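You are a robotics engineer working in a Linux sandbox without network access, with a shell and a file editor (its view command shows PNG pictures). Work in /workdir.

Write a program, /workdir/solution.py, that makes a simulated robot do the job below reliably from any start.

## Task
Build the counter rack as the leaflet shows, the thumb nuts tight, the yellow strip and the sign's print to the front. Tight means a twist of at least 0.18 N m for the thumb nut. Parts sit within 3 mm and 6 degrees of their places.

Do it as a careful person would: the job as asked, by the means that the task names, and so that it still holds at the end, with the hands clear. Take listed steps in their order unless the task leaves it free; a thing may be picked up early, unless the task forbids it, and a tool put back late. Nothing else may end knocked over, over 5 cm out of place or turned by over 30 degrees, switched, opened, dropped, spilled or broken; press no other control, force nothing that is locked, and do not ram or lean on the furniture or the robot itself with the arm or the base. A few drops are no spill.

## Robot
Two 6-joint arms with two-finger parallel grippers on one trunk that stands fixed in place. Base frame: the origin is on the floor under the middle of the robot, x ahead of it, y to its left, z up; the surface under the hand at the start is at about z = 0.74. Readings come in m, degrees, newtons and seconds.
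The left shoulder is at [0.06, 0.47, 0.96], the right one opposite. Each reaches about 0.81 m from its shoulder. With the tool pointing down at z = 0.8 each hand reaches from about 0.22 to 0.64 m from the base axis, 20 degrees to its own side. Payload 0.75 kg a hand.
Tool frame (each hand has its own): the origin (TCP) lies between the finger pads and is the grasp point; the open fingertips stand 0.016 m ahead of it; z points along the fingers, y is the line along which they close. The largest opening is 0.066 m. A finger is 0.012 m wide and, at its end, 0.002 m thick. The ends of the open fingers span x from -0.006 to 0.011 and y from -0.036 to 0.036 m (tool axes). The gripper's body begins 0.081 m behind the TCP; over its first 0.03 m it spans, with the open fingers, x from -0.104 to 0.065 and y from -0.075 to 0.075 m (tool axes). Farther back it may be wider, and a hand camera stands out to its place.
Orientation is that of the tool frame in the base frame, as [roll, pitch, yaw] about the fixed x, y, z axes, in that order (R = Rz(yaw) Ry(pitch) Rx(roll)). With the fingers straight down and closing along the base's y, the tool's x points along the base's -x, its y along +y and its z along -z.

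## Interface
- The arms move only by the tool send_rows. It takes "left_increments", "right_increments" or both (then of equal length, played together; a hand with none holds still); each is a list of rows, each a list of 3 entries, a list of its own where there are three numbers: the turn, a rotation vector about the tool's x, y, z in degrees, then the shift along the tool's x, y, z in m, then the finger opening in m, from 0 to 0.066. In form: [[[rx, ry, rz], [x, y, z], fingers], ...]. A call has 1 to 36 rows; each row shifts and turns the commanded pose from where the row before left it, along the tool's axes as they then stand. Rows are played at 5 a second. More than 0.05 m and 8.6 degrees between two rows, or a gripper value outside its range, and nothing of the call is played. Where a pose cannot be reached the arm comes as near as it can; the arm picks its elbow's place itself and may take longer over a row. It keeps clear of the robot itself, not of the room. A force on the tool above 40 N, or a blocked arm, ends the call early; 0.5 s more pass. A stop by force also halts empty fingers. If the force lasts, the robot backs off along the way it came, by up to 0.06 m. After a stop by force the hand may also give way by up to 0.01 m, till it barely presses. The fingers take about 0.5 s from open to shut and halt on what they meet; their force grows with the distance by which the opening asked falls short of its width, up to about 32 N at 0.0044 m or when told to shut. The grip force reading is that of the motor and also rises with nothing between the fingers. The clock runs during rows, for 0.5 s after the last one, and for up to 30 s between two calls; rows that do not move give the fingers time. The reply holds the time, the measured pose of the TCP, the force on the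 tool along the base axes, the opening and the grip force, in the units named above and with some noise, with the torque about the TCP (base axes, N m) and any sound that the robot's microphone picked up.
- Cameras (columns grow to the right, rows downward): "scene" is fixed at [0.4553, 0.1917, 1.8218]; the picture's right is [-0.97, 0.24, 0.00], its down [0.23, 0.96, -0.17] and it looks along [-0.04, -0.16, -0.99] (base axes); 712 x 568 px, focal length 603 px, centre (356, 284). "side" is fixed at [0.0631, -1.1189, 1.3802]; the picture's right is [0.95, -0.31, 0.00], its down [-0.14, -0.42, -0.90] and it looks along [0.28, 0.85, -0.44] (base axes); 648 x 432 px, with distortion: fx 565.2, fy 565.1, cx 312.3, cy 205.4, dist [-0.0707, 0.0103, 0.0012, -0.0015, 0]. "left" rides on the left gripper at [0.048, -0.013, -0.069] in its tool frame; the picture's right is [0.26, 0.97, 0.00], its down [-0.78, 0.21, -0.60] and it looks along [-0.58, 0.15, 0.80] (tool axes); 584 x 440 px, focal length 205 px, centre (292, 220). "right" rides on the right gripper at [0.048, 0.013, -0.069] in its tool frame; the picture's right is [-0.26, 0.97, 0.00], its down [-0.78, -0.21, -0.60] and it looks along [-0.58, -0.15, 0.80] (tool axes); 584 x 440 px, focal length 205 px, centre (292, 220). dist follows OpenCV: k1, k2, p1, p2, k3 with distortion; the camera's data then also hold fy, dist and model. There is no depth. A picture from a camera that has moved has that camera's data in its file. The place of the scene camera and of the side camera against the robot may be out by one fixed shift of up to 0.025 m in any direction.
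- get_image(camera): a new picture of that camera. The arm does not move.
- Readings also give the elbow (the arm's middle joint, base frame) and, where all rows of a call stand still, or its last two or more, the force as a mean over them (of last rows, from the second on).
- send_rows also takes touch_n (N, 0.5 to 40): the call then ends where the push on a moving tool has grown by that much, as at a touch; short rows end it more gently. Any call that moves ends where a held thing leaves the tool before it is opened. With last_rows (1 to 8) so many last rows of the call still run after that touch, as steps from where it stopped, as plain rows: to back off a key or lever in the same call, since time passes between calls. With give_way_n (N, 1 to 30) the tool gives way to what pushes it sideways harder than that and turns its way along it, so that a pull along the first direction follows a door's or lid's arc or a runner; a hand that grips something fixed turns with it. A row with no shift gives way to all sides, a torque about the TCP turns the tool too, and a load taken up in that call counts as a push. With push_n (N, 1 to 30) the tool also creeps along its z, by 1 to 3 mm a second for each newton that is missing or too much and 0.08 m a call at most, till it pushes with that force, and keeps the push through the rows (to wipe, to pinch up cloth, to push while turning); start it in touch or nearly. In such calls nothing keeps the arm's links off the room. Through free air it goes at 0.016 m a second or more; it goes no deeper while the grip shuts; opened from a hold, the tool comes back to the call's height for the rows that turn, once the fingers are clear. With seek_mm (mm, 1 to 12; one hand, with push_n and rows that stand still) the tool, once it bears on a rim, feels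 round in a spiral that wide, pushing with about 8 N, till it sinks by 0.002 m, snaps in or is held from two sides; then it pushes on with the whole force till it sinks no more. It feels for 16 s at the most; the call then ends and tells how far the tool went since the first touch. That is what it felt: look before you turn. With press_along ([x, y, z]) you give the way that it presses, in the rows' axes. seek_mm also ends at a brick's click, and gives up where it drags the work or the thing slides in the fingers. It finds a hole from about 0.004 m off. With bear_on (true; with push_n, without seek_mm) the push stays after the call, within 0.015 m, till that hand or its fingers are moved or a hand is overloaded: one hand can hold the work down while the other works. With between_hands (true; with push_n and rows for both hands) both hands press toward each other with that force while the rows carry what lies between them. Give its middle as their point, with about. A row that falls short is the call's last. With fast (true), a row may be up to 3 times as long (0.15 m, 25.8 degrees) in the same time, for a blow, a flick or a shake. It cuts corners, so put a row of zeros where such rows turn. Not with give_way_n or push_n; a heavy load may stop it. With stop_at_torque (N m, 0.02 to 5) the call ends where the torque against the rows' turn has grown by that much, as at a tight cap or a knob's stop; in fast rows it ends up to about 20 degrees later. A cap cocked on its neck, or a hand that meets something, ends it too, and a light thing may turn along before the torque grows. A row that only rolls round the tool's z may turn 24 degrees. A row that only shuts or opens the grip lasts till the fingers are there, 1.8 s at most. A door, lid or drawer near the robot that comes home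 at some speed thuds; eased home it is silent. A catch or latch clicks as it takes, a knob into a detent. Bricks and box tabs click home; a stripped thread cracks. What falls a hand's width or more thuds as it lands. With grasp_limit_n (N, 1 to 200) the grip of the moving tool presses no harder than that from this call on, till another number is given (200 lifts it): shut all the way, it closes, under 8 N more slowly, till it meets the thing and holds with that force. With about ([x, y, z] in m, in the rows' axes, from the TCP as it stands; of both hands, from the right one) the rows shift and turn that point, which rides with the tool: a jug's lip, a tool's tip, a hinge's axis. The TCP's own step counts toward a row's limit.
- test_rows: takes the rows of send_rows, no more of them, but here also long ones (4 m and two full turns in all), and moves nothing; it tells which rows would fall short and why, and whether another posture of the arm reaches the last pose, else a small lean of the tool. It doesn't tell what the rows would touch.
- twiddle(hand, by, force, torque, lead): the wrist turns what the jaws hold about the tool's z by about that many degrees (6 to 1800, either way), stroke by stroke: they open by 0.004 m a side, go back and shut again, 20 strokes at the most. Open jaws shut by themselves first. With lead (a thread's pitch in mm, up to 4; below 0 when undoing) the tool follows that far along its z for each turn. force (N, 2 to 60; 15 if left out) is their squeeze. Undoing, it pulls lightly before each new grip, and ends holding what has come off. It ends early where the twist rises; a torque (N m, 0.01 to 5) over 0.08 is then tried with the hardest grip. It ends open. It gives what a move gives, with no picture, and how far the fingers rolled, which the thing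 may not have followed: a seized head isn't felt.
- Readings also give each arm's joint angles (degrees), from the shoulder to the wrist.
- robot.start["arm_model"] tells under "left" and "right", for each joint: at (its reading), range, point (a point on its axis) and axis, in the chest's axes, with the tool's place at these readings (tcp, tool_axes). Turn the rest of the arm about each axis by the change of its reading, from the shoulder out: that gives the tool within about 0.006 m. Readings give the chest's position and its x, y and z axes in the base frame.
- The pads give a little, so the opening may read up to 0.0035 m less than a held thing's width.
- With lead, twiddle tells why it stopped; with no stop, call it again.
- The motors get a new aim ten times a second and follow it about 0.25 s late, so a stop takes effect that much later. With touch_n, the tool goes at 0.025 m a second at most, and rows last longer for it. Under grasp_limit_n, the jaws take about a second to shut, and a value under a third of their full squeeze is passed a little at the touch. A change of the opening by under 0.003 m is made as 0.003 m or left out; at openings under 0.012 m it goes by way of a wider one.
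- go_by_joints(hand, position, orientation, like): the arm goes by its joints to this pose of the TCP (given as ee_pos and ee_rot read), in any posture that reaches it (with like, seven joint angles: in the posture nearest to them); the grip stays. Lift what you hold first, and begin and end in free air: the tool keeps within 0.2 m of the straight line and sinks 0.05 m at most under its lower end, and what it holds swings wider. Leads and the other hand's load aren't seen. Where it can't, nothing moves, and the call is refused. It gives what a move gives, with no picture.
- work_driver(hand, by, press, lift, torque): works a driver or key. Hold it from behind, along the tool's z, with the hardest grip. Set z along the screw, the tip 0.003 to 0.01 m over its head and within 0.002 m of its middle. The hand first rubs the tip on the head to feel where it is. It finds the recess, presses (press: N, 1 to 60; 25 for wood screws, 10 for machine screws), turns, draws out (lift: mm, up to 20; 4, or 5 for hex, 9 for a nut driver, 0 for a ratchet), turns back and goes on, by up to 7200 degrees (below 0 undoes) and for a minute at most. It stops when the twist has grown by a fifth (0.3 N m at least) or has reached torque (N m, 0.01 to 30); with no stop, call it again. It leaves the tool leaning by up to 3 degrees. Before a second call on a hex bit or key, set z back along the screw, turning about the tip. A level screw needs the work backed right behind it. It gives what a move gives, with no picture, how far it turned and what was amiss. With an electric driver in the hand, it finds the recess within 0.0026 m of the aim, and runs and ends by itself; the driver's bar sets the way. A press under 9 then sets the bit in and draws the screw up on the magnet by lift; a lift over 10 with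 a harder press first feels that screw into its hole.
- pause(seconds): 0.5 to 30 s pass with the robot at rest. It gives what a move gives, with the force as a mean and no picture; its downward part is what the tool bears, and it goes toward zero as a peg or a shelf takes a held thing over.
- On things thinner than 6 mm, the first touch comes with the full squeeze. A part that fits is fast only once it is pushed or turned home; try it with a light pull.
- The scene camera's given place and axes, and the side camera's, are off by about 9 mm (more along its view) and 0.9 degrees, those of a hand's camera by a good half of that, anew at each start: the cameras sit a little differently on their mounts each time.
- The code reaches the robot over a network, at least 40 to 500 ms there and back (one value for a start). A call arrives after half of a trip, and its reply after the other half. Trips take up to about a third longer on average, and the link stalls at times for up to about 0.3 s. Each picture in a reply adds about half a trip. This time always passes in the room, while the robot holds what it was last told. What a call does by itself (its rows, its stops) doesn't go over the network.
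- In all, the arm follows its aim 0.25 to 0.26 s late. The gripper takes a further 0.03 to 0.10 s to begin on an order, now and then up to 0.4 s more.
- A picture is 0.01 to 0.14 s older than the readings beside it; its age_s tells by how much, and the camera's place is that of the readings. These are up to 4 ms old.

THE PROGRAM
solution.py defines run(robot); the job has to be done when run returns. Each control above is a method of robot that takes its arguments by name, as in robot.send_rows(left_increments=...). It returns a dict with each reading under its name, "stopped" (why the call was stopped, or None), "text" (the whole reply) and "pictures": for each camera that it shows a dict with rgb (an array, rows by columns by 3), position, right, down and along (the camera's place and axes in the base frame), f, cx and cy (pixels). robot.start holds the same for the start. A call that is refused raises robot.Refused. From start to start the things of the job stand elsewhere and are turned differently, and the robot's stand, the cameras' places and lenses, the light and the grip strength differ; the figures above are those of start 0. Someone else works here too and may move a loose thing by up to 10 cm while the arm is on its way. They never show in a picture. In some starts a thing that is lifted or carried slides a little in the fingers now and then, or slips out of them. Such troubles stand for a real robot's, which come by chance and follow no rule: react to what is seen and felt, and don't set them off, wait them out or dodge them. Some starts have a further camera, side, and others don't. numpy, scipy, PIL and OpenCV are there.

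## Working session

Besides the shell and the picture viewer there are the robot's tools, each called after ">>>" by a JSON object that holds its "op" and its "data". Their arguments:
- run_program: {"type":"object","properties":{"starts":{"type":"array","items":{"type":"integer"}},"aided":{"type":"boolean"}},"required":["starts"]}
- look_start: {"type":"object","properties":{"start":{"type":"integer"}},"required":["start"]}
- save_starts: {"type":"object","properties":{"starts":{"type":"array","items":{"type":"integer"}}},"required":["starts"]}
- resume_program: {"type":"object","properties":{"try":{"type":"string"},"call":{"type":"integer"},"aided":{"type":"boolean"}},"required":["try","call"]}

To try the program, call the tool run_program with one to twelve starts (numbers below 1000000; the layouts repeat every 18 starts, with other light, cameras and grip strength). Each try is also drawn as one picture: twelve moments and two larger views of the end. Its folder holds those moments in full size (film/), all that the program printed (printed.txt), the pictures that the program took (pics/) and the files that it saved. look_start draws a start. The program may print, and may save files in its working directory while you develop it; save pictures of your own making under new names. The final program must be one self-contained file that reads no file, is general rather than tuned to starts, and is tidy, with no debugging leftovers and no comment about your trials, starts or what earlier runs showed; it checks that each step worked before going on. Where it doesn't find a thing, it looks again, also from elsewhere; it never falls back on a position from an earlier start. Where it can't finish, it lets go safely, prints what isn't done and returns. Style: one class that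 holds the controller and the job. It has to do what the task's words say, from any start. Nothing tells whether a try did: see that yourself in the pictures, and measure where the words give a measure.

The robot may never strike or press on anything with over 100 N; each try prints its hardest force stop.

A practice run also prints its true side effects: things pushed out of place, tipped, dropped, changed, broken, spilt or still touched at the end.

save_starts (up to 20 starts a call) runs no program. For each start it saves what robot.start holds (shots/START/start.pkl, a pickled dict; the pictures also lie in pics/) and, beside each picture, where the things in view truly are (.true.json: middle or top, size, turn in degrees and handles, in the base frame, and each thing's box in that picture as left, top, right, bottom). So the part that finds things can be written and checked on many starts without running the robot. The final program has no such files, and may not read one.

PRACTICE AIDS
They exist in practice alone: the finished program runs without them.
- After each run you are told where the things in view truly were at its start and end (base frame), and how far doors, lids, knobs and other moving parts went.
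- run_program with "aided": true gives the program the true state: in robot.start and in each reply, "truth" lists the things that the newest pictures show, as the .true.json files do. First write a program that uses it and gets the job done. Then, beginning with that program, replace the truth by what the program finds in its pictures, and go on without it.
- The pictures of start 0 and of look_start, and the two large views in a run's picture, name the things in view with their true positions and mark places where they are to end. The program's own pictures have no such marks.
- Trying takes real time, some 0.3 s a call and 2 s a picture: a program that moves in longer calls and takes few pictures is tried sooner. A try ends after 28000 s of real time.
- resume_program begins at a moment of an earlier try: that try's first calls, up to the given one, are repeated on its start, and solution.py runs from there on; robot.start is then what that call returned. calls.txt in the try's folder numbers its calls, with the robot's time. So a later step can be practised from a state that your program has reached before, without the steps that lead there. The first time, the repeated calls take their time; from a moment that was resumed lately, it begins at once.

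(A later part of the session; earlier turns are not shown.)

```bash
cd /workdir/src; cat p3b_survey.py p4_styles.py p5_control.py
```

```text
# A plan is a picture redrawn from above, with a cell for each spot of the table.
CELL = 0.004
PLAN_CORNER, PLAN_SHAPE = np.array([0.1, -0.7]), (210, 375)


def make_plan(view, height):
    """The view's colours against those of the table, and which cells are seen and lie on the table."""
    spots = np.c_[PLAN_CORNER + CELL * grid(*map(np.arange, PLAN_SHAPE)), np.full(np.prod(PLAN_SHAPE), height)]
    pixels = project(view, spots)
    seen = in_sight(view, pixels).reshape(PLAN_SHAPE)
    tone = sample(view.tone, pixels.reshape(*PLAN_SHAPE, 2))
    warm = seen & (tone @ BLUE < np.quantile((tone @ BLUE)[seen], 0.3))
    tone -= np.median(tone[warm], 0)
    wood = seen & (np.abs(tone @ BLUE) < 0.14) & (tone @ RED < 0.12)
    top = cv2.convexHull(np.argwhere(max(patches(wood, 5), key=np.sum))[:, ::-1].astype(np.int32))
    table = cv2.fillConvexPoly(np.zeros(PLAN_SHAPE, np.uint8), top, 1) > 0
    return SimpleNamespace(tone=tone, seen=seen, wood=wood, table=table, spots=spots.reshape(*PLAN_SHAPE, 3))


def patches(mask, least):
    """The connected regions of a mask that are at least this many cells wide."""
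    count, labels = cv2.connectedComponents(cv2.morphologyEx(mask.astype(np.uint8), cv2.MORPH_OPEN,
                                                             np.ones((least, least), np.uint8)))
    return [labels == label for label in range(1, count)]


def within_table(plan, margin):
    """The cells that lie this far inside the table's edges; a margin below zero takes in cells outside."""
    inside = plan.table.astype(np.uint8)
    return CELL * (cv2.distanceTransform(inside, cv2.DIST_L2, 3) - cv2.distanceTransform(1 - inside, cv2.DIST_L2, 3)) > margin


def best_rectangle(plan, contrast, step, half, taken):
    """The place of the rectangle whose sides best follow edges of this contrast, away from what is taken.

    The edges' flux through the sides is summed up as their divergence over the area.
    """
    image = cv2.GaussianBlur(plan.tone @ contrast, (0, 0), 1.2)
    room = distances(plan.spots.reshape(-1, 3), taken).reshape(PLAN_SHAPE)
    change = np.array(np.gradient(image)) * plan.seen * (room > 6 * MM)
    change /= np.hypot(np.hypot(*change), step / 6)
    flux = -np.gradient(change[0], axis=0) - np.gradient(change[1], axis=1)
    blocked = (room < -2 * MM) | ~within_table(plan, -0.08)
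    image = (flux * CELL / (4 * sum(half)) - blocked * CELL ** 2 / np.prod(half)).astype(np.float32)
    outside = ~within_table(plan, 0.03)
    offsets, best = CELL * (grid(np.arange(81), np.arange(81)) - 40), (-np.inf, None)
    for yaw in np.arange(-180, 0, 3) * DEG:
        beyond = (np.abs(offsets @ turn(2, yaw)[:2, :2]) - half).max(1).reshape(81, 81)
        scores = cv2.filter2D(image, -1, np.clip(0.5 - beyond / CELL, 0, 1)) - outside
        if scores.max() > best[0]:
            best = scores.max(), shift(*plan.spots.reshape(-1, 3)[scores.argmax(), :2], TABLE) @ turn(2, yaw)
    return best[1]


def footprint(place, half):
    return moved(place, [box((0, 0, 0), (*half[:2], 0.3))])


def footprints(parts):
    """Tall boxes over the spots of the table that these parts take up."""
    boxes = []
    for part in parts:
        frame = level(part.place)
        points = apply(inverse(frame) @ part.place, part.points)
        low, high = points.min(0), points.max(0)
        boxes += footprint(frame @ pose((low + high) / 2), (high - low) / 2)
    return boxes


def red_spots(view):
    """The middles of the red patches in a view, the largest first, with their areas in pixels."""
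    redness = view.tone @ RED
    red = (redness - np.median(redness) > 0.3) & view.free
    return sorted(((patch.sum(), np.argwhere(patch).mean(0)[::-1]) for patch in patches(red, 4)),
                  key=lambda spot: -spot[0])


def find_stud(view, near):
    """The middle of a stud's top, which is an even, light disc, on the level of a point near it."""
    steps, circle = np.arange(-4, 4.01, 0.1) * MM, ring(np.zeros(3), MM, ANY, 16)[:, :3]
    spots, light = near + grid(steps, steps, [0]), (view.tone @ (BRIGHT - BLUE)).astype(np.float32)
    core, inner, outer = (sample(light, project(view, spots[:, None] + radius * circle)) for radius in (0.6, 1.6, 3))
    scores = np.tanh((inner - outer) / 0.15).mean(1) - 3 * np.hstack([core, inner]).std(1)
    return spots[np.argmax(scores - (norm(spots - near) / 0.01) ** 2)]


def table_edge(plan):
    """How far ahead of the robot the table begins."""
    middle = plan.wood & plan.table & (np.abs(plan.spots[..., 1]) < 0.3)
    return PLAN_CORNER[0] + CELL * np.quantile(middle.argmax(0)[middle.any(0)], 0.3)


def table_spots(plan):
    """Spots in a coarse grid that lie well within the table."""
    spots = plan.spots[::12, ::16][within_table(plan, 0.056)[::12, ::16]]
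    return np.array([spot for spot in spots if reachable_spot(spot)])


def leaflet_place(plan):
    """The middle of the leaflet's foot, which is the near edge of the largest white patch."""
    white = plan.seen & (plan.tone @ BLUE > 0.15) & (plan.tone @ BRIGHT > 0) & plan.table
    spots = plan.spots[max(patches(cv2.dilate(white.astype(np.uint8), np.ones((3, 3), np.uint8)), 5), key=np.sum)]
    foot = spots[spots[:, 0] < spots[:, 0].min() + 0.03]
    return shift(foot[:, 0].min(), (foot[:, 1].min() + foot[:, 1].max()) / 2, TABLE) @ turn(2, -np.pi / 2)


def reachable_spot(spot):
    return min(norm((spot - shoulder)[:2]) for shoulder in SHOULDER.values()) < 0.75 and spot[0] > 0.15


# The base's state on the table is its x, y and heading.
FACING = -np.pi / 2
STUD_HANDS = ["left" if x < 0 else "right" for x, _ in SOCKETS]


def lying_at(state):
    return shift(state[0], state[1], TABLE) @ turn(2, state[2])


def laid_out(states, points):
    """Points of the base's plate for each of several states."""
    spots = np.array(points)[:, :2] @ [1, 1j] * np.exp(1j * states[:, 2:]) + states[:, :2] @ [[1], [1j]]
    return np.stack([spots.real, spots.imag, np.full(spots.shape, TABLE + PLATE / 2)], -1)


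def crowding(states, solids):
    """A cost for each state that rises as the base comes near one of the solids."""
    corners = grid((-HALF_LENGTH, HALF_LENGTH), (-HALF_DEPTH, HALF_DEPTH))
    rim = laid_out(states, np.vstack([corners, rectangle(np.zeros(3), HALF_LENGTH, HALF_DEPTH, ANY, 0.014)[:, :2]]))
    gaps = distances(rim.reshape(-1, 3), solids, 0.025).reshape(len(states), -1).min(1)
    return ((0.025 - gaps) / 0.012) ** 2 + np.maximum(0.008 - gaps, 0) / MM


def base_route(place, others, edge):
    """States that take the base to where it faces the robot and a hand can stand upright over each stud.

    It turns on the spot, where there is room for that. The route is empty if the base stands well already.
    """
    solids = footprints(others)
    start = np.array([*place[:2, 3], FACING + wrap(heading(place[:3, 0]) - FACING)])
    goals = np.vstack([start, grid(edge + np.arange(0.06, 0.2, 0.007), np.arange(-0.1, 0.22, 0.007),
                                   FACING + np.arange(-12, 13, 4) * DEG)])
    studs = laid_out(goals, SOCKETS)
    stretch = norm((studs - [SHOULDER[hand] for hand in STUD_HANDS])[..., :2]).max(1)
    overhang = edge + 0.036 - studs[..., 0].min(1)
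    costs = ((np.maximum(stretch - 0.55, 0) / 0.016) ** 2 + (np.maximum(overhang, 0) / 0.012) ** 2
             + ((goals[:, 2] - FACING) / (20 * DEG)) ** 2 + 5 * norm(goals[:, :2] - start[:2]))
    shortlist = np.r_[0, np.flatnonzero(costs < costs.min() + 30)]
    goals, costs = goals[shortlist], costs[shortlist] + crowding(goals[shortlist], solids)
    if costs[0] < costs.min() + 1:
        return []
    goal, routes = goals[costs.argmin()], []
    for spot in goal[:2] + grid(np.arange(-0.02, 0.05, 0.01), np.arange(-0.06, 0.061, 0.008)):
        corners = np.array([start, (*spot, start[2]), (*spot, goal[2]), goal])
        sizes = norm(np.diff(corners, axis=0) * [1, 1, 0.12])
        states = np.vstack([np.linspace(a, b, 2 + int(size / 0.012))[1:]
                            for a, b, size in zip(corners, corners[1:], sizes)])
        crowd = crowding(states, solids)
        routes.append((crowd.max() + crowd.mean() + 10 * sizes.sum() + 300 * max(0, edge + 0.07 - spot[0]), states))
    return list(min(routes, key=lambda route: route[0])[1])


def nut_grip(lean):
    """The grip on a nut's head or, coming from its open end, on its neck; the lean is in degrees."""
    return gripping((0, 0, 0.024 if abs(lean) < 110 else 0.006), 0, lean * DEG)


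def tipped(angles, height):
    """Turns about the x axis at a height."""
    return np.array([shift(z=height) @ turn(0, angle * DEG) @ shift(z=-height) for angle in angles])


# How each part is handled: its grips with their costs; the turns that leave it the same, and those that it
# may be taken in; the fingers' opening; the height from which it is viewed and to which it is lifted; its
# play in the fingers (mm, degrees); its feet, and how high they are above their seats when they enter.
AS_IT_IS = np.eye(4)[None]
ROUND = np.array([turn(2, angle * DEG) for angle in range(0, 360, 15)])
NUT_GRIP = gripping((PINCH[0], 0, NUT_HEAD))
SEARCH = [(0, 0)] + [(1.8 * MM * np.cos(k * DEG), 1.8 * MM * np.sin(k * DEG)) for k in (0, 180, 60, 240, 120, 300)]
SOCKET_GRIP, SOCKET_OPENING = 0.029, 0.044
STYLES = {
    "guard": SimpleNamespace(
        grips=[(0, gripping((0, 0, GUARD_BAR), yaw, lean * DEG, roll * DEG))
               for yaw in (0, np.pi) for lean in (0, -10, 10) for roll in (0, -6, 6, -12, 12)],
        spins=AS_IT_IS, takes=AS_IT_IS, width=2 * WIRE, opening=0.024, hover=0.07, lift=0.04, play=((2, 0.5, 1), (2, 1, 1)),
        feet=np.array([(x, 0, 0) for x, _ in PEGS]), entry=PEG_TOP - SEAT),
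    "post": SimpleNamespace(
        grips=[(0, gripping((0, 0, 0.11 - max(0, lean - 30) * MM), 0, lean * DEG)) for lean in range(0, 70, 5)],
        spins=ROUND, takes=ROUND, width=2 * POST_RADIUS, opening=0.038, hover=0.06, lift=0.03, play=((1, 0.4, 1), (1, 1.5, 0.5)),
        feet=np.zeros((1, 3)), entry=SOCKET_TOP - SEAT),
    "pan": SimpleNamespace(
        grips=[(0, gripping((0, PAN_WALL / 2 - HALF_DEPTH, 0.0115), yaw, lean * DEG))
               for yaw in (0, np.pi) for lean in (0, -10, 10)],
        spins=AS_IT_IS, takes=tipped((0, -5, 5, -10), 0), width=PAN_WALL, opening=0.024, hover=0.08, lift=0.05,
        play=((2, 1, 2), (5, 2, 1.5)), feet=np.array([(x, y, 0) for x, y in SOCKETS]),
        entry=POST_TOP - POST_SHOULDER),
    "nut": SimpleNamespace(
        grips=[(0.2 * (lean < 0), nut_grip(lean)) for lean in range(-175, 181, 5)],
        spins=ROUND, takes=ROUND, width=2 * NUT_RADIUS, opening=0.042, hover=0.05, lift=0.014, play=((1.5, 0.5, 1), (1.5, 2, 0.5)),
        feet=np.zeros((1, 3)), entry=0.004),
    "sign": SimpleNamespace(
        grips=[(10 * abs(x), gripping((x, 0, 0.066), yaw, lean * DEG))
               for x in (0, -0.03, 0.03) for yaw in (0, np.pi) for lean in (0, -12, 12, -24, 24, -34, 34)],
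        spins=AS_IT_IS, takes=tipped((0, -4, 4, -8, 8, -11, 11), 0.01), width=SIGN_THICKNESS, opening=0.034, hover=0.06, lift=0.035,
        play=((2, 0.5, 1.5), (2, 2, 1)), feet=np.array([(-SIGN_HALF, 0, 0), (SIGN_HALF, 0, 0)]),
        entry=SLOT_TOP - PAN_FLOOR),
}
STYLES["pan"].takes = shift(y=-HALF_DEPTH) @ STYLES["pan"].takes @ shift(y=HALF_DEPTH)


def tilt_of(place):
    return angle_between(place[:3, 2], UP)


def flat_side_up(place):
    """The same round part, spun so that its y axis is level."""
    return place @ turn(2, heading(place[2, :2])) if tilt_of(place) > 10 * DEG else place


def resting_poses(spot, radius, height):
    """The ways in which a round part may rest at a spot: upright, on its head, or on its side."""
    lying = [pose(spot + radius * UP) @ turn(2, yaw * DEG) @ turn(1, -np.pi / 2) @ shift(z=-height / 2)
             for yaw in range(0, 360, 30)]
    return [pose(spot), pose(spot + height * UP) @ turn(0, np.pi)] + lying

class RackBuilder:
    """Controls both arms, measures with the cameras and does the job."""

    def __init__(self, robot):
        self.robot = robot
        self.reading = robot.start
        self.arms = {}
        for hand in HANDS:
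            self.arms[hand] = SimpleNamespace(grip=OPEN, offset=np.zeros(6), rated_mount=None, mount=None,
                                              held=None, hold=None)
            self.lose_aim(hand)
        self.scene_fix = self.table_edge = self.table_spots = self.watcher = self.watched = None
        self.reserved = []
        self.base, self.pan, self.leaflet, post_board, sign_board = self.parts = [
            make_part(kind, np.eye(4)) for kind in ("base", "pan", "leaflet", "post board", "sign board")]
        self.guard = make_part("guard", shift(0, STAND_Y, BOARD), sign_board)
        self.sign = make_part("sign", shift(0, HOLDER_Y, BOARD), sign_board)
        self.parts += [self.guard, self.sign] + [make_part("post", shift(x, y, BOARD), post_board) for x, y in CUPS]

    # ---------------------------------------------------------------- readings

    def read_pose(self, hand):
        rotation = Rotation.from_euler("xyz", self.reading[hand + "_ee_rot"], degrees=True)
        return pose(self.reading[hand + "_ee_pos"], rotation.as_matrix())

    def read_joints(self, hand):
        return backward(hand, self.read_pose(hand))

    def joints(self, hand):
        return self.read_joints(hand) + self.arms[hand].offset

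    def tool(self, hand):
        return forward(hand, self.joints(hand))

    def opening(self, hand):
        return self.reading[hand + "_opening"]

    # ---------------------------------------------------------------- moving

    def rows_to(self, hand, aim, pieces):
        """Rows that take the commanded pose to these joint aims, rounded as the robot rounds them."""
        arm, rows = self.arms[hand], []
        for left in range(pieces, 0, -1):
            step = to_twist(inverse(arm.command) @ forward(hand, aim)) / left
            turning, shifting = np.round(step[3:] / DEG, 2), np.round(step[:3], 4)
            rows.append([turning.tolist(), shifting.tolist(), arm.grip])
            arm.command = arm.command @ from_twist(np.r_[shifting, turning * DEG])
        arm.aim = np.array(aim)
        return rows

    def rows_along(self, aims):
        """Rows that take one or both arms through lists of joint aims."""
        rows = {hand: [] for hand in aims}
        for targets in zip(*aims.values()):
            steps = np.array([to_twist(inverse(self.arms[hand].command) @ forward(hand, aim))
                              for hand, aim in zip(aims, targets)])
            pieces = 1 + int(max(norm(steps[:, :3]).max() / 0.049, norm(steps[:, 3:]).max() / (8.4 * DEG)))
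            for hand, aim in zip(aims, targets):
                rows[hand] += self.rows_to(hand, aim, pieces)
        return rows

    def rows_still(self, hand, count, opening=None):
        """Rows that leave the arm at rest and may open or shut the fingers."""
        arm = self.arms[hand]
        arm.grip = arm.grip if opening is None else opening
< truncated lines 292-358 >
...          for mark in np.cumsum(pace) / pace.sum() * done[-1]:
                q = np.array([np.interp(mark, done, column) for column in np.transpose(path)])
                arm.way = np.clip(arm.way + (q - arm.goal) / (0.06 * DEG), -1, 1)
                arm.goal = q
                aims[hand].append(self.aim_for(hand, q))
        return aims

    def follow(self, paths, speed=0.2, rest=1):
        return self.play(self.aims_along(paths, speed), rest)

    def planned(self, hand):
        """The pose that the tool was last sent to."""
        return forward(hand, self.arms[hand].goal)

    def straight(self, hand, goal):
        start = self.planned(hand)
        count = 2 + int(norm(to_twist(inverse(start) @ goal) * [1, 1, 1, 0.15, 0.15, 0.15]) / 0.01)
        return [backward(hand, blend(start, goal, share)) for share in np.linspace(0, 1, count)]

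    def move(self, hand, goal, speed=0.08, rest=1):
        return self.follow({hand: self.straight(hand, goal)}, speed, rest)

    def rise(self, hand, height, speed=0.08):
        self.move(hand, self.raised(hand, self.planned(hand), self.planned(hand)[2, 3] + height), speed)

    def settle(self, hand, goal, point=PINCH, across=0.7 * MM, angle=0.8 * DEG):
        """Brings a point of the tool frame to where the goal has it.

        The joints stick, so small nudges don't work. The arm backs off upwards and comes again with
        every joint turning, which repeats well, and takes the last miss into account.
        """
        arm, q = self.arms[hand], backward(hand, goal)
        weights = 1 / np.array([across, across, 2 * MM, angle, angle, angle])
        rates = jacobian(hand, q, apply(goal, point)) * weights[:, None]
        run = q - backward(hand, self.raised(hand, goal, goal[2, 3] + 0.008))
        limit = (3 if arm.held else 1.2) * DEG

        def miss(target):
            tool = self.tool(hand)
            return np.r_[apply(target, point) - apply(tool, point), to_twist(target @ inverse(tool))[3:]] * weights

        for attempt in range(6):
            error = miss(goal)
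            if max(norm(error[:2]), abs(error[2]), norm(error[3:])) < 1 + 0.15 * attempt:
                if norm(q - arm.goal) > 1e-6:
                    arm.bias, arm.goal = arm.bias + arm.goal - q, q
                return True
            way = np.where(np.abs(run) > 0.1 * DEG, np.sign(run), np.where(arm.way < 0, -1, 1))
            step = np.linalg.solve(rates.T @ rates + np.eye(6) / DEG ** 2, rates.T @ miss(self.planned(hand)))
            arm.bias = np.clip(arm.bias + (0.9 if attempt < 2 else 0.6) * step * (arm.way == way), -limit, limit)
            start = q - way * np.maximum(np.abs(run), 0.45 * DEG)
            aims = [aim for leg in ([arm.goal, start], [start, q]) for aim in self.aims_along({hand: leg}, 0.03)[hand]]
            if not self.play({hand: aims}, rest=2):
                break
        return False

    def pressing_aim(self, hand, force):
        """The aim that leads the joints by as much as makes the tool press with this force."""
        arm = self.arms[hand]
        lead = jacobian(hand, arm.goal, self.planned(hand)[:3, 3])[:3].T @ force / STIFFNESS
        return arm.goal - arm.offset + lag(arm.goal, np.clip(lead / (0.3 * DEG), -1, 1)) + arm.bias + lead

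    def relax(self, hand):
        """Takes the aim back to where the arm stands, so that it presses no more."""
        arm = self.arms[hand]
        arm.goal, arm.way = self.joints(hand), np.zeros(6)
        self.play({hand: np.linspace(arm.aim, self.aim_for(hand, arm.goal), 4)[1:]})

    def set_grip(self, hand, opening):
        self.send({hand: self.rows_still(hand, 2, opening)})

    # ---------------------------------------------------------------- keeping clear

    def others(self, hand, ignore):
        """The solids of the trunk, of all parts but these and of the hands but this one."""
        for holder, arm in self.arms.items():
            if arm.held:
                arm.held.place = self.tool(holder) @ arm.hold
        hands = [other for other in HANDS if other != hand and other not in ignore]
        return (TRUNK_SOLIDS + solids_of(without(self.parts, ignore)) + self.reserved
                + [solid for other in hands for solid in arm_solids(other, self.tool(other))])

    def clearances(self, hand, tools, opening, ignore=(), loaded=True):
        """How far the hand, with what it holds, is from everything else at each of these poses."""
        arm, points = self.arms[hand], hand_points(opening)
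        if arm.held and loaded:
            points = np.vstack([points, apply(arm.hold, arm.held.points)])
        swept = np.vstack([part for tool in tools for part in (apply(tool, points), forearm_points(hand, tool))])
        gaps = distances(swept, TABLE_SOLIDS + self.others(hand, [arm.held, *ignore]), 0.05).reshape(len(tools), -1)
        return (gaps - np.r_[0.04 * np.clip(-points[:, 2], 0, 0.1), np.zeros(len(FOREARM_POINTS))]).min(1)

    def raised(self, hand, tool, height):
        """The pose lifted to a height and drawn towards the shoulder as far as the reach demands."""
        lifted = shift(z=max(0, height - tool[2, 3])) @ tool
        wrist = to_wrist(hand, lifted)
        reach = max(REACH - 0.01, norm(to_wrist(hand, tool)))
        excess = norm(wrist[:2]) - np.sqrt(max(reach ** 2 - wrist[2] ** 2, 0.01))
        return shift(*(-max(excess, 0) * unit(wrist[:2]))) @ lifted

    def route(self, hand, start, goal, height):
        up, down = ([backward(hand, self.raised(hand, tool, z))
                     for z in np.linspace(tool[2, 3], height, 1 + max(0, int((height - tool[2, 3]) / 0.01)))]
                    for tool in (start, goal))
        count = 2 + int(np.abs(up[-1] - down[-1]).max() / (3 * DEG))
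        return up + list(np.linspace(up[-1], down[-1], count)) + down[::-1]

    def best_route(self, hand, goal, opening):
        """The lowest route that keeps clear of everything known, and by how much it falls short of that."""
        start, routes = self.planned(hand), []
        for height in np.r_[0, np.arange(min(start[2, 3], goal[2, 3]) + 0.02, 1.12, 0.02)]:
            path = self.route(hand, start, goal, height)
            tools = np.array([forward(hand, q) for q in path])
            gaps = self.clearances(hand, tools, opening)
            # Near its ends a route may pass closer to things, as far as the ends themselves do.
            needed = np.min([max(gaps[end], 0) - 3 * MM + 0.4 * norm(tools[:, :2, 3] - tools[end, :2, 3])
                             + 0.04 * norm(tools[:, :3, 0] - tools[end, :3, 0]) for end in (0, -1)], 0)
            needed[:4] = np.minimum(needed[:4], gaps[0] - 3 * MM)
            routes.append(((np.minimum(needed, 0.025) - gaps).max(), path))
            if routes[-1][0] <= 0:
                break
        return min(routes, key=lambda route: route[0])

    def travel(self, hand, goal, grip=None, rest=2, other_stays=False):
        """Goes to a pose through free air; the other hand makes way if need be, unless it has to stay."""
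        arm, opening = self.arms[hand], max(self.opening(hand), grip or 0)
        lack, path = self.best_route(hand, goal, opening)
        if lack > 0 and not other_stays and self.park(OTHER[hand], other_stays=True):
            lack, path = self.best_route(hand, goal, opening)
        if lack > 0.012:
            raise RuntimeError("the %s hand has no clear way" % hand)
        if not arm.aim_known:
            self.regain_aim(hand)
        if not arm.held:
            arm.bias = np.zeros(6)
        arm.grip = arm.grip if grip is None else grip
        if not self.follow({hand: path}, rest=rest):
            raise RuntimeError("the %s arm fell short on its way" % hand)

    def park(self, hand, other_stays=False):
        """Takes a hand out to its side; tells whether it had to move."""
        aside = pointing(hand, (0.3, 0.68 * SIDE[hand], 1.05), np.pi)
        away = norm(aside[:3, 3] - self.tool(hand)[:3, 3]) > 0.04
        if away:
            self.travel(hand, aside, rest=0, other_stays=other_stays)
        return away

    def make_room(self, hand, spot):
        """Parks the other hand if it is near a spot where this one is to work."""
        if norm((self.tool(OTHER[hand])[:3, 3] - spot)[:2]) < 0.36:
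            self.park(OTHER[hand])

    # ---------------------------------------------------------------- seeing

    def picture(self, camera):
        return self.robot.get_image(camera=camera)["pictures"][camera]

    def look(self, hand, doubt=(1.5, 0.3)):
        """A view from a hand's camera, with the camera and the tool at their true poses within a doubt."""
        arm, picture = self.arms[hand], self.picture(hand)
        if arm.rated_mount is None:
            arm.mount = arm.rated_mount = inverse(self.read_pose(hand)) @ camera_pose(picture)
        joints = backward(hand, camera_pose(picture) @ inverse(arm.rated_mount))
        tool = forward(hand, joints + arm.offset)
        view = make_view(picture, tool @ arm.mount)
        view.hand, view.joints, view.tool, view.opening, view.doubt = hand, joints, tool, self.opening(hand), doubt
        mask_fingers(view, tool, view.opening)
        return view

    def vantage(self, hand, points, span, yaw=0, lean=0, ignore=(), aside=0, around=()):
        """A clear pose from which the hand's camera sees all the points, with what is around them in its picture.

        It comes as near as it can to this distance, heading (from the shoulder's side) and lean, in degrees.
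        """
        points = np.reshape(points, (-1, 3))
        framed = np.vstack([points, np.reshape(around, (-1, 3))])
        centre, screens = framed.mean(0), self.others(hand, ignore)
        inward = heading(SHOULDER[hand] - centre) + aside * DEG
        options = grid((0, 0.03, 0.06, 0.1), (0, 30, -30, 60, -60, 90, -90, 180), np.arange(0, 80, 8),
                       (0, 20, -20, 40, -40, 65, -65))
        costs = np.abs(options - [0, 0, lean, 0]) @ [30, 1 / 40, 1 / 12, 1 / 45]
        for farther, spin, tilt, swing in options[np.argsort(costs, kind="stable")]:
            spot = LENS + (span + farther) * np.array([-0.16, 0, 1])
            tool = (pose(centre) @ turn(2, inward + swing * DEG) @ turn(1, tilt * DEG)
                    @ turn(2, (yaw + spin - swing) * DEG) @ turn(0, np.pi) @ pose(-spot))
            x, y, z = (apply(inverse(tool), framed) - LENS).T
            if ((x < 0.14 * z) & (x > -0.5 * z) & (np.abs(y) < 0.6 * z)).all() and reachable(hand, tool, REACH - 0.012):
                eye = apply(tool, LENS)
                covered = hidden(points + 0.016 * unit(eye - points), eye, screens).any()
                if not covered and self.clearances(hand, [tool], OPEN, [h for h in ignore if h in HANDS]) > 0.025:
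                    return tool
        raise RuntimeError("the %s hand can't get a view" % hand)

    def find_mount(self, hand, views):
        """Finds from the fingers' outline how the camera sits on the hand."""
        arm = self.arms[hand]
        for view in views:
            view.camera, view.free, view.slopes = arm.rated_mount, np.ones_like(view.free), {}
        outline, basis = (lambda eye: finger_outline(views[0].opening)), spread(np.eye(4), arm.rated_mount, 5, 0.35)
        start = seek(views, outline, np.eye(4), basis, scales=(10, 7, 5, 3, 2, 1.5))
        found = fit(views, outline, np.eye(4), basis, start=start)
        if found.share < 0.6:
            raise RuntimeError("the %s fingers aren't seen" % hand)
        arm.mount = inverse(found.place) @ arm.rated_mount
        arm.fingers = (arm.mount, found.information / len(views))

    def solve_offsets(self, base, sightings):
        """Fits joint offsets, camera mounts and the base's place to views of the base; gives the misfits."""
        def root(information, floor):
            return np.linalg.inv(np.linalg.cholesky(np.linalg.inv(information + np.eye(6)) + floor @ floor.T))

        def unpack(x):
            for i, hand in enumerate(HANDS):
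                arm = self.arms[hand]
                arm.offset = x[12 * i:12 * i + 6]
                if arm.rated_mount is not None:
                    arm.mount = arm.rated_mount @ from_twist(x[12 * i + 6:12 * i + 12])
            base.place = shift(*x[24:27]) @ first @ turn(2, x[27])

        def residuals(x):
            unpack(x)
            terms = [weight @ to_twist(inverse(seen) @ inverse(forward(hand, q + self.arms[hand].offset)
                                                               @ self.arms[hand].mount) @ base.place)
                     for (hand, q, seen, _), weight in zip(sightings, weights)]
            terms += [weight @ to_twist(self.arms[hand].fingers[0] @ inverse(self.arms[hand].mount))
                      for hand, weight in finger_weights.items()]
            return np.r_[np.ravel(terms), x / scale]

        first = level(base.place, TABLE)
        scale = np.r_[np.tile(np.r_[[1.5 * DEG] * 6, [5 * MM] * 3, [0.35 * DEG] * 3], 2), 0.02, 0.02, 0.001, 0.1]
        weights = [root(information, spread(seen, np.eye(4), 0.5, 0.1)) for _, _, seen, information in sightings]
        finger_weights = {hand: root(self.arms[hand].fingers[1], spread(np.eye(4), np.eye(4), 0.3, 0.15))
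                          for hand in {sighting[0] for sighting in sightings}}
        solution = least_squares(residuals, np.zeros(28), x_scale=scale, loss="soft_l1", f_scale=2)
        return norm(residuals(solution.x)[:6 * len(sightings)].reshape(-1, 6))

    def calibrate(self, base):
        """Views the base from several sides with each hand to learn where the hands truly are."""
        sightings = []
        for hand in HANDS:
            for k, (roll, span, tilt) in enumerate(((0, 0.27, 0), (70, 0.22, 0), (140, 0.25, 16), (-90, 0.24, 8))):
                self.travel(hand, self.vantage(hand, base.place[:3, 3], span, SIDE[hand] * roll, tilt, [base]), OPEN)
                view = self.look(hand)
                if k == 0:
                    self.find_mount(hand, [view])
                    view.camera, view.slopes = view.tool @ self.arms[hand].mount, {}
                    mask_fingers(view, view.tool, view.opening)
                doubt = (10, 2.2) if k == 0 else (5, 1.2)
                basis = np.hstack([spread(base.place, view.camera, *doubt),
                                   spread(base.place, base.place, (doubt[0], doubt[0], 0), (0, 0, doubt[1]))])
                found = locate([view], base.outline, base.place, basis, self.others(hand, [base]))
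                if found.share > 0.45 and found.count > 80:
                    sightings.append((hand, view.joints, inverse(view.camera) @ found.place, found.information))
                    self.solve_offsets(base, sightings)
                    self.arms[hand].goal = self.joints(hand)
            self.park(hand)
            if sum(sighting[0] == hand for sighting in sightings) < 3:
                raise RuntimeError("the %s hand doesn't see the base" % hand)
```

```bash
cd /workdir/src; sed -n 62,138p p5_control.py; cat p6_survey.py
```

```text
    def rows_still(self, hand, count, opening=None):
        """Rows that leave the arm at rest and may open or shut the fingers."""
        arm = self.arms[hand]
        arm.grip = arm.grip if opening is None else opening
        return [[[0, 0, 0], [0, 0, 0], arm.grip]] * count

    def rows_roll(self, hand, angle, step):
        """Rows that only roll the tool, in steps of at most this size."""
        arm, count = self.arms[hand], 1 + int(abs(angle) / step)
        degrees = round(float(angle / count / DEG), 2)
        rolled = np.eye(6)[5] * count * degrees * DEG
        arm.command, arm.aim, arm.goal = arm.command @ turn(2, rolled[5]), arm.aim + rolled, arm.goal + rolled
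        return [[[0, 0, degrees], [0, 0, 0], arm.grip]] * count

    def send(self, rows, **options):
        """Plays each hand's rows and tells whether they got to their end; a stop not asked for is a fault."""
        for first in range(0, max(map(len, rows.values())), 36):
            chunk, played = {hand + "_increments": part[first:first + 36] for hand, part in rows.items()}, False
            try:
                self.reading = self.robot.send_rows(**chunk, **options)
                stop = self.reading["stopped"] or ""
                played = not stop and not any("out of reach" in key for key in self.reading)
            finally:
                for hand in () if played else rows:
                    self.lose_aim(hand)
            if "left the tool" in stop:
                for hand in rows:
                    if hand + " hand" in stop or len(rows) == 1:
                        self.lose_part(hand)
            if stop and not ("stop_at_torque" in options and "torque" in stop):
                raise RuntimeError(stop)
            if not played:
                return False
        return True

    def play(self, aims, rest=0):
        return self.send({hand: rows + self.rows_still(hand, rest) for hand, rows in self.rows_along(aims).items()})

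    def lose_aim(self, hand):
        """After a call that left the commanded pose unknown, takes it to be where the arm rests."""
        arm = self.arms[hand]
        arm.goal, arm.way, arm.bias, arm.aim_known = self.joints(hand), np.zeros(6), np.zeros(6), False
        arm.aim = self.aim_for(hand, arm.goal)
        arm.command = forward(hand, arm.aim)

    def regain_aim(self, hand):
        """Lets the robot's own planner take up the aim, which makes the commanded pose known again."""
        arm = self.arms[hand]
        angles = Rotation.from_matrix(arm.command[:3, :3]).as_euler("xyz", degrees=True)
        self.reading = self.robot.go_by_joints(hand=hand, position=arm.command[:3, 3].tolist(),
                                               orientation=angles.tolist())
        arm.aim_known = not self.reading["stopped"]

    def aim_for(self, hand, q):
        arm = self.arms[hand]
        return q - arm.offset + lag(q, arm.way) + arm.bias

    def aims_along(self, paths, speed):
        """Aims for paths of true joint angles, easing in and out and leading each joint by its friction."""
        effort = 1e-9
        for hand, path in paths.items():
            tools = [forward(hand, q) for q in path]
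            steps = np.array([to_twist(inverse(a) @ b) for a, b in zip(tools, tools[1:])])
            effort = np.maximum(effort, np.maximum(norm(steps[:, :3]) / (0.2 * speed), norm(steps[:, 3:]) / (8 * DEG)))
        done = np.r_[0, np.cumsum(effort)]
        count = int(done[-1]) + 3
        pace = np.minimum(1, np.minimum(np.arange(1, count + 1) / 2, np.arange(count, 0, -1) / 3))
        aims = {hand: [] for hand in paths}
        for hand, path in paths.items():
            arm = self.arms[hand]
            for mark in np.cumsum(pace) / pace.sum() * done[-1]:
                q = np.array([np.interp(mark, done, column) for column in np.transpose(path)])
                arm.way = np.clip(arm.way + (q - arm.goal) / (0.06 * DEG), -1, 1)
                arm.goal = q
                aims[hand].append(self.aim_for(hand, q))
        return aims

    # ---------------------------------------------------------------- finding things

    def of_kind(self, kind):
        return [part for part in self.parts if part.kind == kind]

    def with_load(self, part):
        return [part] + [other for other in self.parts if other.carrier is part]

    def shift_parts(self, parts, change):
        for part in parts:
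            part.place = change @ part.place

    def find(self, parts, view, doubt, swivel, guess=None):
        """Fits resting parts as one to a view; they may be this far (mm, degrees) from where they are expected."""
        guess = parts[0].place if guess is None else guess
        basis = spread(guess, pose(guess[:3, 3]), (doubt, doubt, 1.5), (0.2, 0.2, swivel))
        if parts[0].kind in FLAT:
            basis = combined(basis, spread(guess, view.camera, *view.doubt))
        found = locate([view], joined(parts), guess, basis, self.others(view.hand, parts))
        found.seen = found.count >= 15 and found.share >= 0.45
        if not found.seen:
            found.place, found.doubt = guess, basis
        found.change = found.place @ inverse(parts[0].place)
        return found

    def sight(self, parts, view, doubt, swivel):
        """Measures resting parts and takes along what they carry or are fitted to."""
        found, main = self.find(parts, view, doubt, swivel), parts[0]
        self.shift_parts(self.with_load(self.base if main is self.pan and main.fitted else main), found.change)
        return found

    def overhead(self):
        picture = self.picture("scene")
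        fix, doubt = (np.eye(4), (12, 0.3)) if self.scene_fix is None else (self.scene_fix, (3, 0.3))
        view = make_view(picture, fix @ camera_pose(picture))
        view.hand, view.doubt = None, doubt
        return view

    def overviews(self):
        """Views of the table: from the scene camera, and then, if more are wanted, from each hand."""
        for hand in HANDS:
            self.park(hand)
        yield self.overhead()
        for hand in HANDS[::-1]:
            for side in (0.3, 0.05):
                if self.arms[hand].held is None:
                    self.travel(hand, pointing(hand, (0.36, side * SIDE[hand], 1.06), 0, 20 * DEG)
                                @ turn(2, -SIDE[hand] * np.pi / 4), OPEN)
                    yield self.look(hand)
            self.park(hand)

    def search_flat(self, part, view, taken):
        """The best fit of a flat thing with its load to the rectangles in a view that are like it."""
        top = self.pan if part is self.base and self.pan.fitted else part
        contrast, step, edge = FLAT[top.kind]
        plan, half = make_plan(view, TABLE + top.place[2, 3] - part.place[2, 3] + edge), part.solids[0].half[:2]
        fits = []
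        while len(fits) < 6 and not any(found.share > 0.66 for found in fits):
            place = best_rectangle(plan, contrast, step, half, taken)
            taken = taken + footprint(place, half)
            fits += [self.find(self.with_load(part), view, 5, 2, guess) for guess in (place, place @ turn(2, np.pi))]
        return fits

    def spot_flats(self, parts, view):
        """Looks for flat things where they were, and else all over the view; gives those that aren't found."""
        fits = [[self.find(self.with_load(part), view, 6, 2)] if part.place[2, 3] > TABLE / 2 else [] for part in parts]
        taken, missing = footprint(self.leaflet.place @ shift(y=0.15), (0.21, 0.15)), []
        for part, options in sorted(zip(parts, fits), key=lambda pair: not any(found.share > 0.66 for found in pair[1])):
            if not any(found.share > 0.66 for found in options):
                options += self.search_flat(part, view, taken)
            best = max(options, key=lambda found: found.merit)
            if best.share < 0.55:
                missing.append(part)
                continue
            self.shift_parts(self.with_load(part), level(best.place, TABLE) @ inverse(part.place))
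            part.examined, taken = False, taken + footprint(part.place, part.solids[0].half)
        return missing

    def floor_at(self, view, pixel, above):
        """The spot on the table or on a flat thing that has something this far above it at a pixel."""
        spots = [on_plane(view, pixel, TABLE + above) - above * UP]
        for part in self.parts:
            if part.kind in FLAT:
                plate = part.solids[0].half
                spot = on_plane(view, pixel, part.place[2, 3] + 2 * plate[2] + above) - above * UP
                if (np.abs(apply(inverse(part.place), spot)) < plate)[:2].all():
                    spots.append(spot)
        return max(spots, key=lambda spot: spot[2])

    def spot_nuts(self, view):
        """Takes red patches of a nut's size that nothing known accounts for to be the missing nuts."""
        eye = view.camera[:3, 3]
        for area, pixel in red_spots(view):
            spot = self.floor_at(view, pixel, NECK_HEIGHT)
            middle = spot + NECK_HEIGHT * UP
            size = np.sqrt(area) * norm(middle - eye) / view.focal
            known = solids_of(self.of_kind("nut") + [self.sign, self.leaflet])
            if (len(self.of_kind("nut")) < 4 and 0.015 < size < 0.05 and reachable_spot(spot)
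                    and not hidden((middle + 0.02 * unit(middle - eye))[None], eye, known, 6 * MM)[0]):
                self.parts.append(make_part("nut", pose(spot)))

    def survey(self):
        """Finds the flat things with their loads, and the nuts that aren't known."""
        missing = [part for part in self.parts if part.kind in FLAT and not part.fitted
                   and all(arm.held is not part for arm in self.arms.values())]
        self.parts = [part for part in self.parts if part.kind != "nut" or part.examined or part.carrier]
        for view in self.overviews():
            if view.hand is None:
                plan = make_plan(view, TABLE)
                self.leaflet.place, self.table_edge = leaflet_place(plan), table_edge(plan)
                self.table_spots = table_spots(plan)
            missing = self.spot_flats(missing, view)
            self.spot_nuts(view)
            if not missing and len(self.of_kind("nut")) == 4:
                break
        if missing:
            raise RuntimeError("the %s isn't found" % missing[0].kind)

    def get_bearings(self):
        """Surveys the table, calibrates the hands on the base, and the scene camera after them."""
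        self.scene_fix = None
        self.survey()
        surveyed, rest = self.base.place, without(self.parts, [self.base])
        self.calibrate(self.base)
        found = self.find([self.base], self.overhead(), 3, 1, surveyed)
        if not found.seen:
            raise RuntimeError("the base has been moved")
        self.scene_fix = inverse(found.change)
        self.shift_parts(rest, self.base.place @ inverse(surveyed))
        self.survey()

    def nearer_hand(self, part):
        return min(HANDS, key=lambda hand: norm(part.place[:3, 3] - SHOULDER[hand]))

    def close_look(self, part, span, lean, aside=0):
        """A view of a part from the hand that is nearer to it."""
        hand, middle = self.nearer_hand(part), apply(part.place, part.points.mean(0))
        self.make_room(hand, middle)
        self.travel(hand, self.vantage(hand, middle, span, 0, lean, self.with_load(part), aside), OPEN)
        return self.look(hand)

    def examine(self, part):
        """Takes a close look at a flat thing or the sign, to measure it and to tell its front from its rear."""
        if part.examined:
            return
        parts, view = self.with_load(part), self.close_look(part, 0.22, 32)
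        found = max((self.find(parts, view, 6, 2, part.place @ turn(2, yaw)) for yaw in (0, np.pi)),
                    key=lambda option: option.merit)
        if not found.seen:
            raise RuntimeError("the %s isn't where it was" % part.kind)
        self.shift_parts(parts, found.change)
        part.examined = True

    def examine_nut(self, nut):
        """Looks at a nut from above and from the side to learn how it lies."""
        if nut.examined:
            return
        views = [self.close_look(nut, 0.15, 8), self.close_look(nut, 0.15, 40, 50)]
        middle, options = apply(nut.place, (0, 0, NUT_HEIGHT / 2)), []
        spot = self.floor_at(views[0], project(views[0], middle), NUT_HEIGHT / 2)
        for guess in resting_poses(spot, NUT_RADIUS, NUT_HEIGHT):
            centre = pose(apply(guess, (0, 0, NUT_HEIGHT / 2)))
            turns = (8, 8, 12) if abs(guess[2, 2]) < 0.5 else (0.5, 0.5, 0)
            fits = [locate([view], nut.outline, guess, spread(guess, centre, (5, 5, 2.5), turns),
                           self.others(view.hand, [nut])) for view in views]
            axes = [found.place[:3, 2] for found in fits]
            options.append((sum(found.share for found in fits) - angle_between(*axes) - 0.1 * (turns[0] > 1),
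                            blend(fits[0].place, fits[1].place, 0.5)))
        score, place = max(options, key=lambda option: option[0])
        if score < 0.9:
            self.parts = without(self.parts, [nut])
            raise RuntimeError("a nut isn't where it was")
        nut.place, nut.examined = place, True
```

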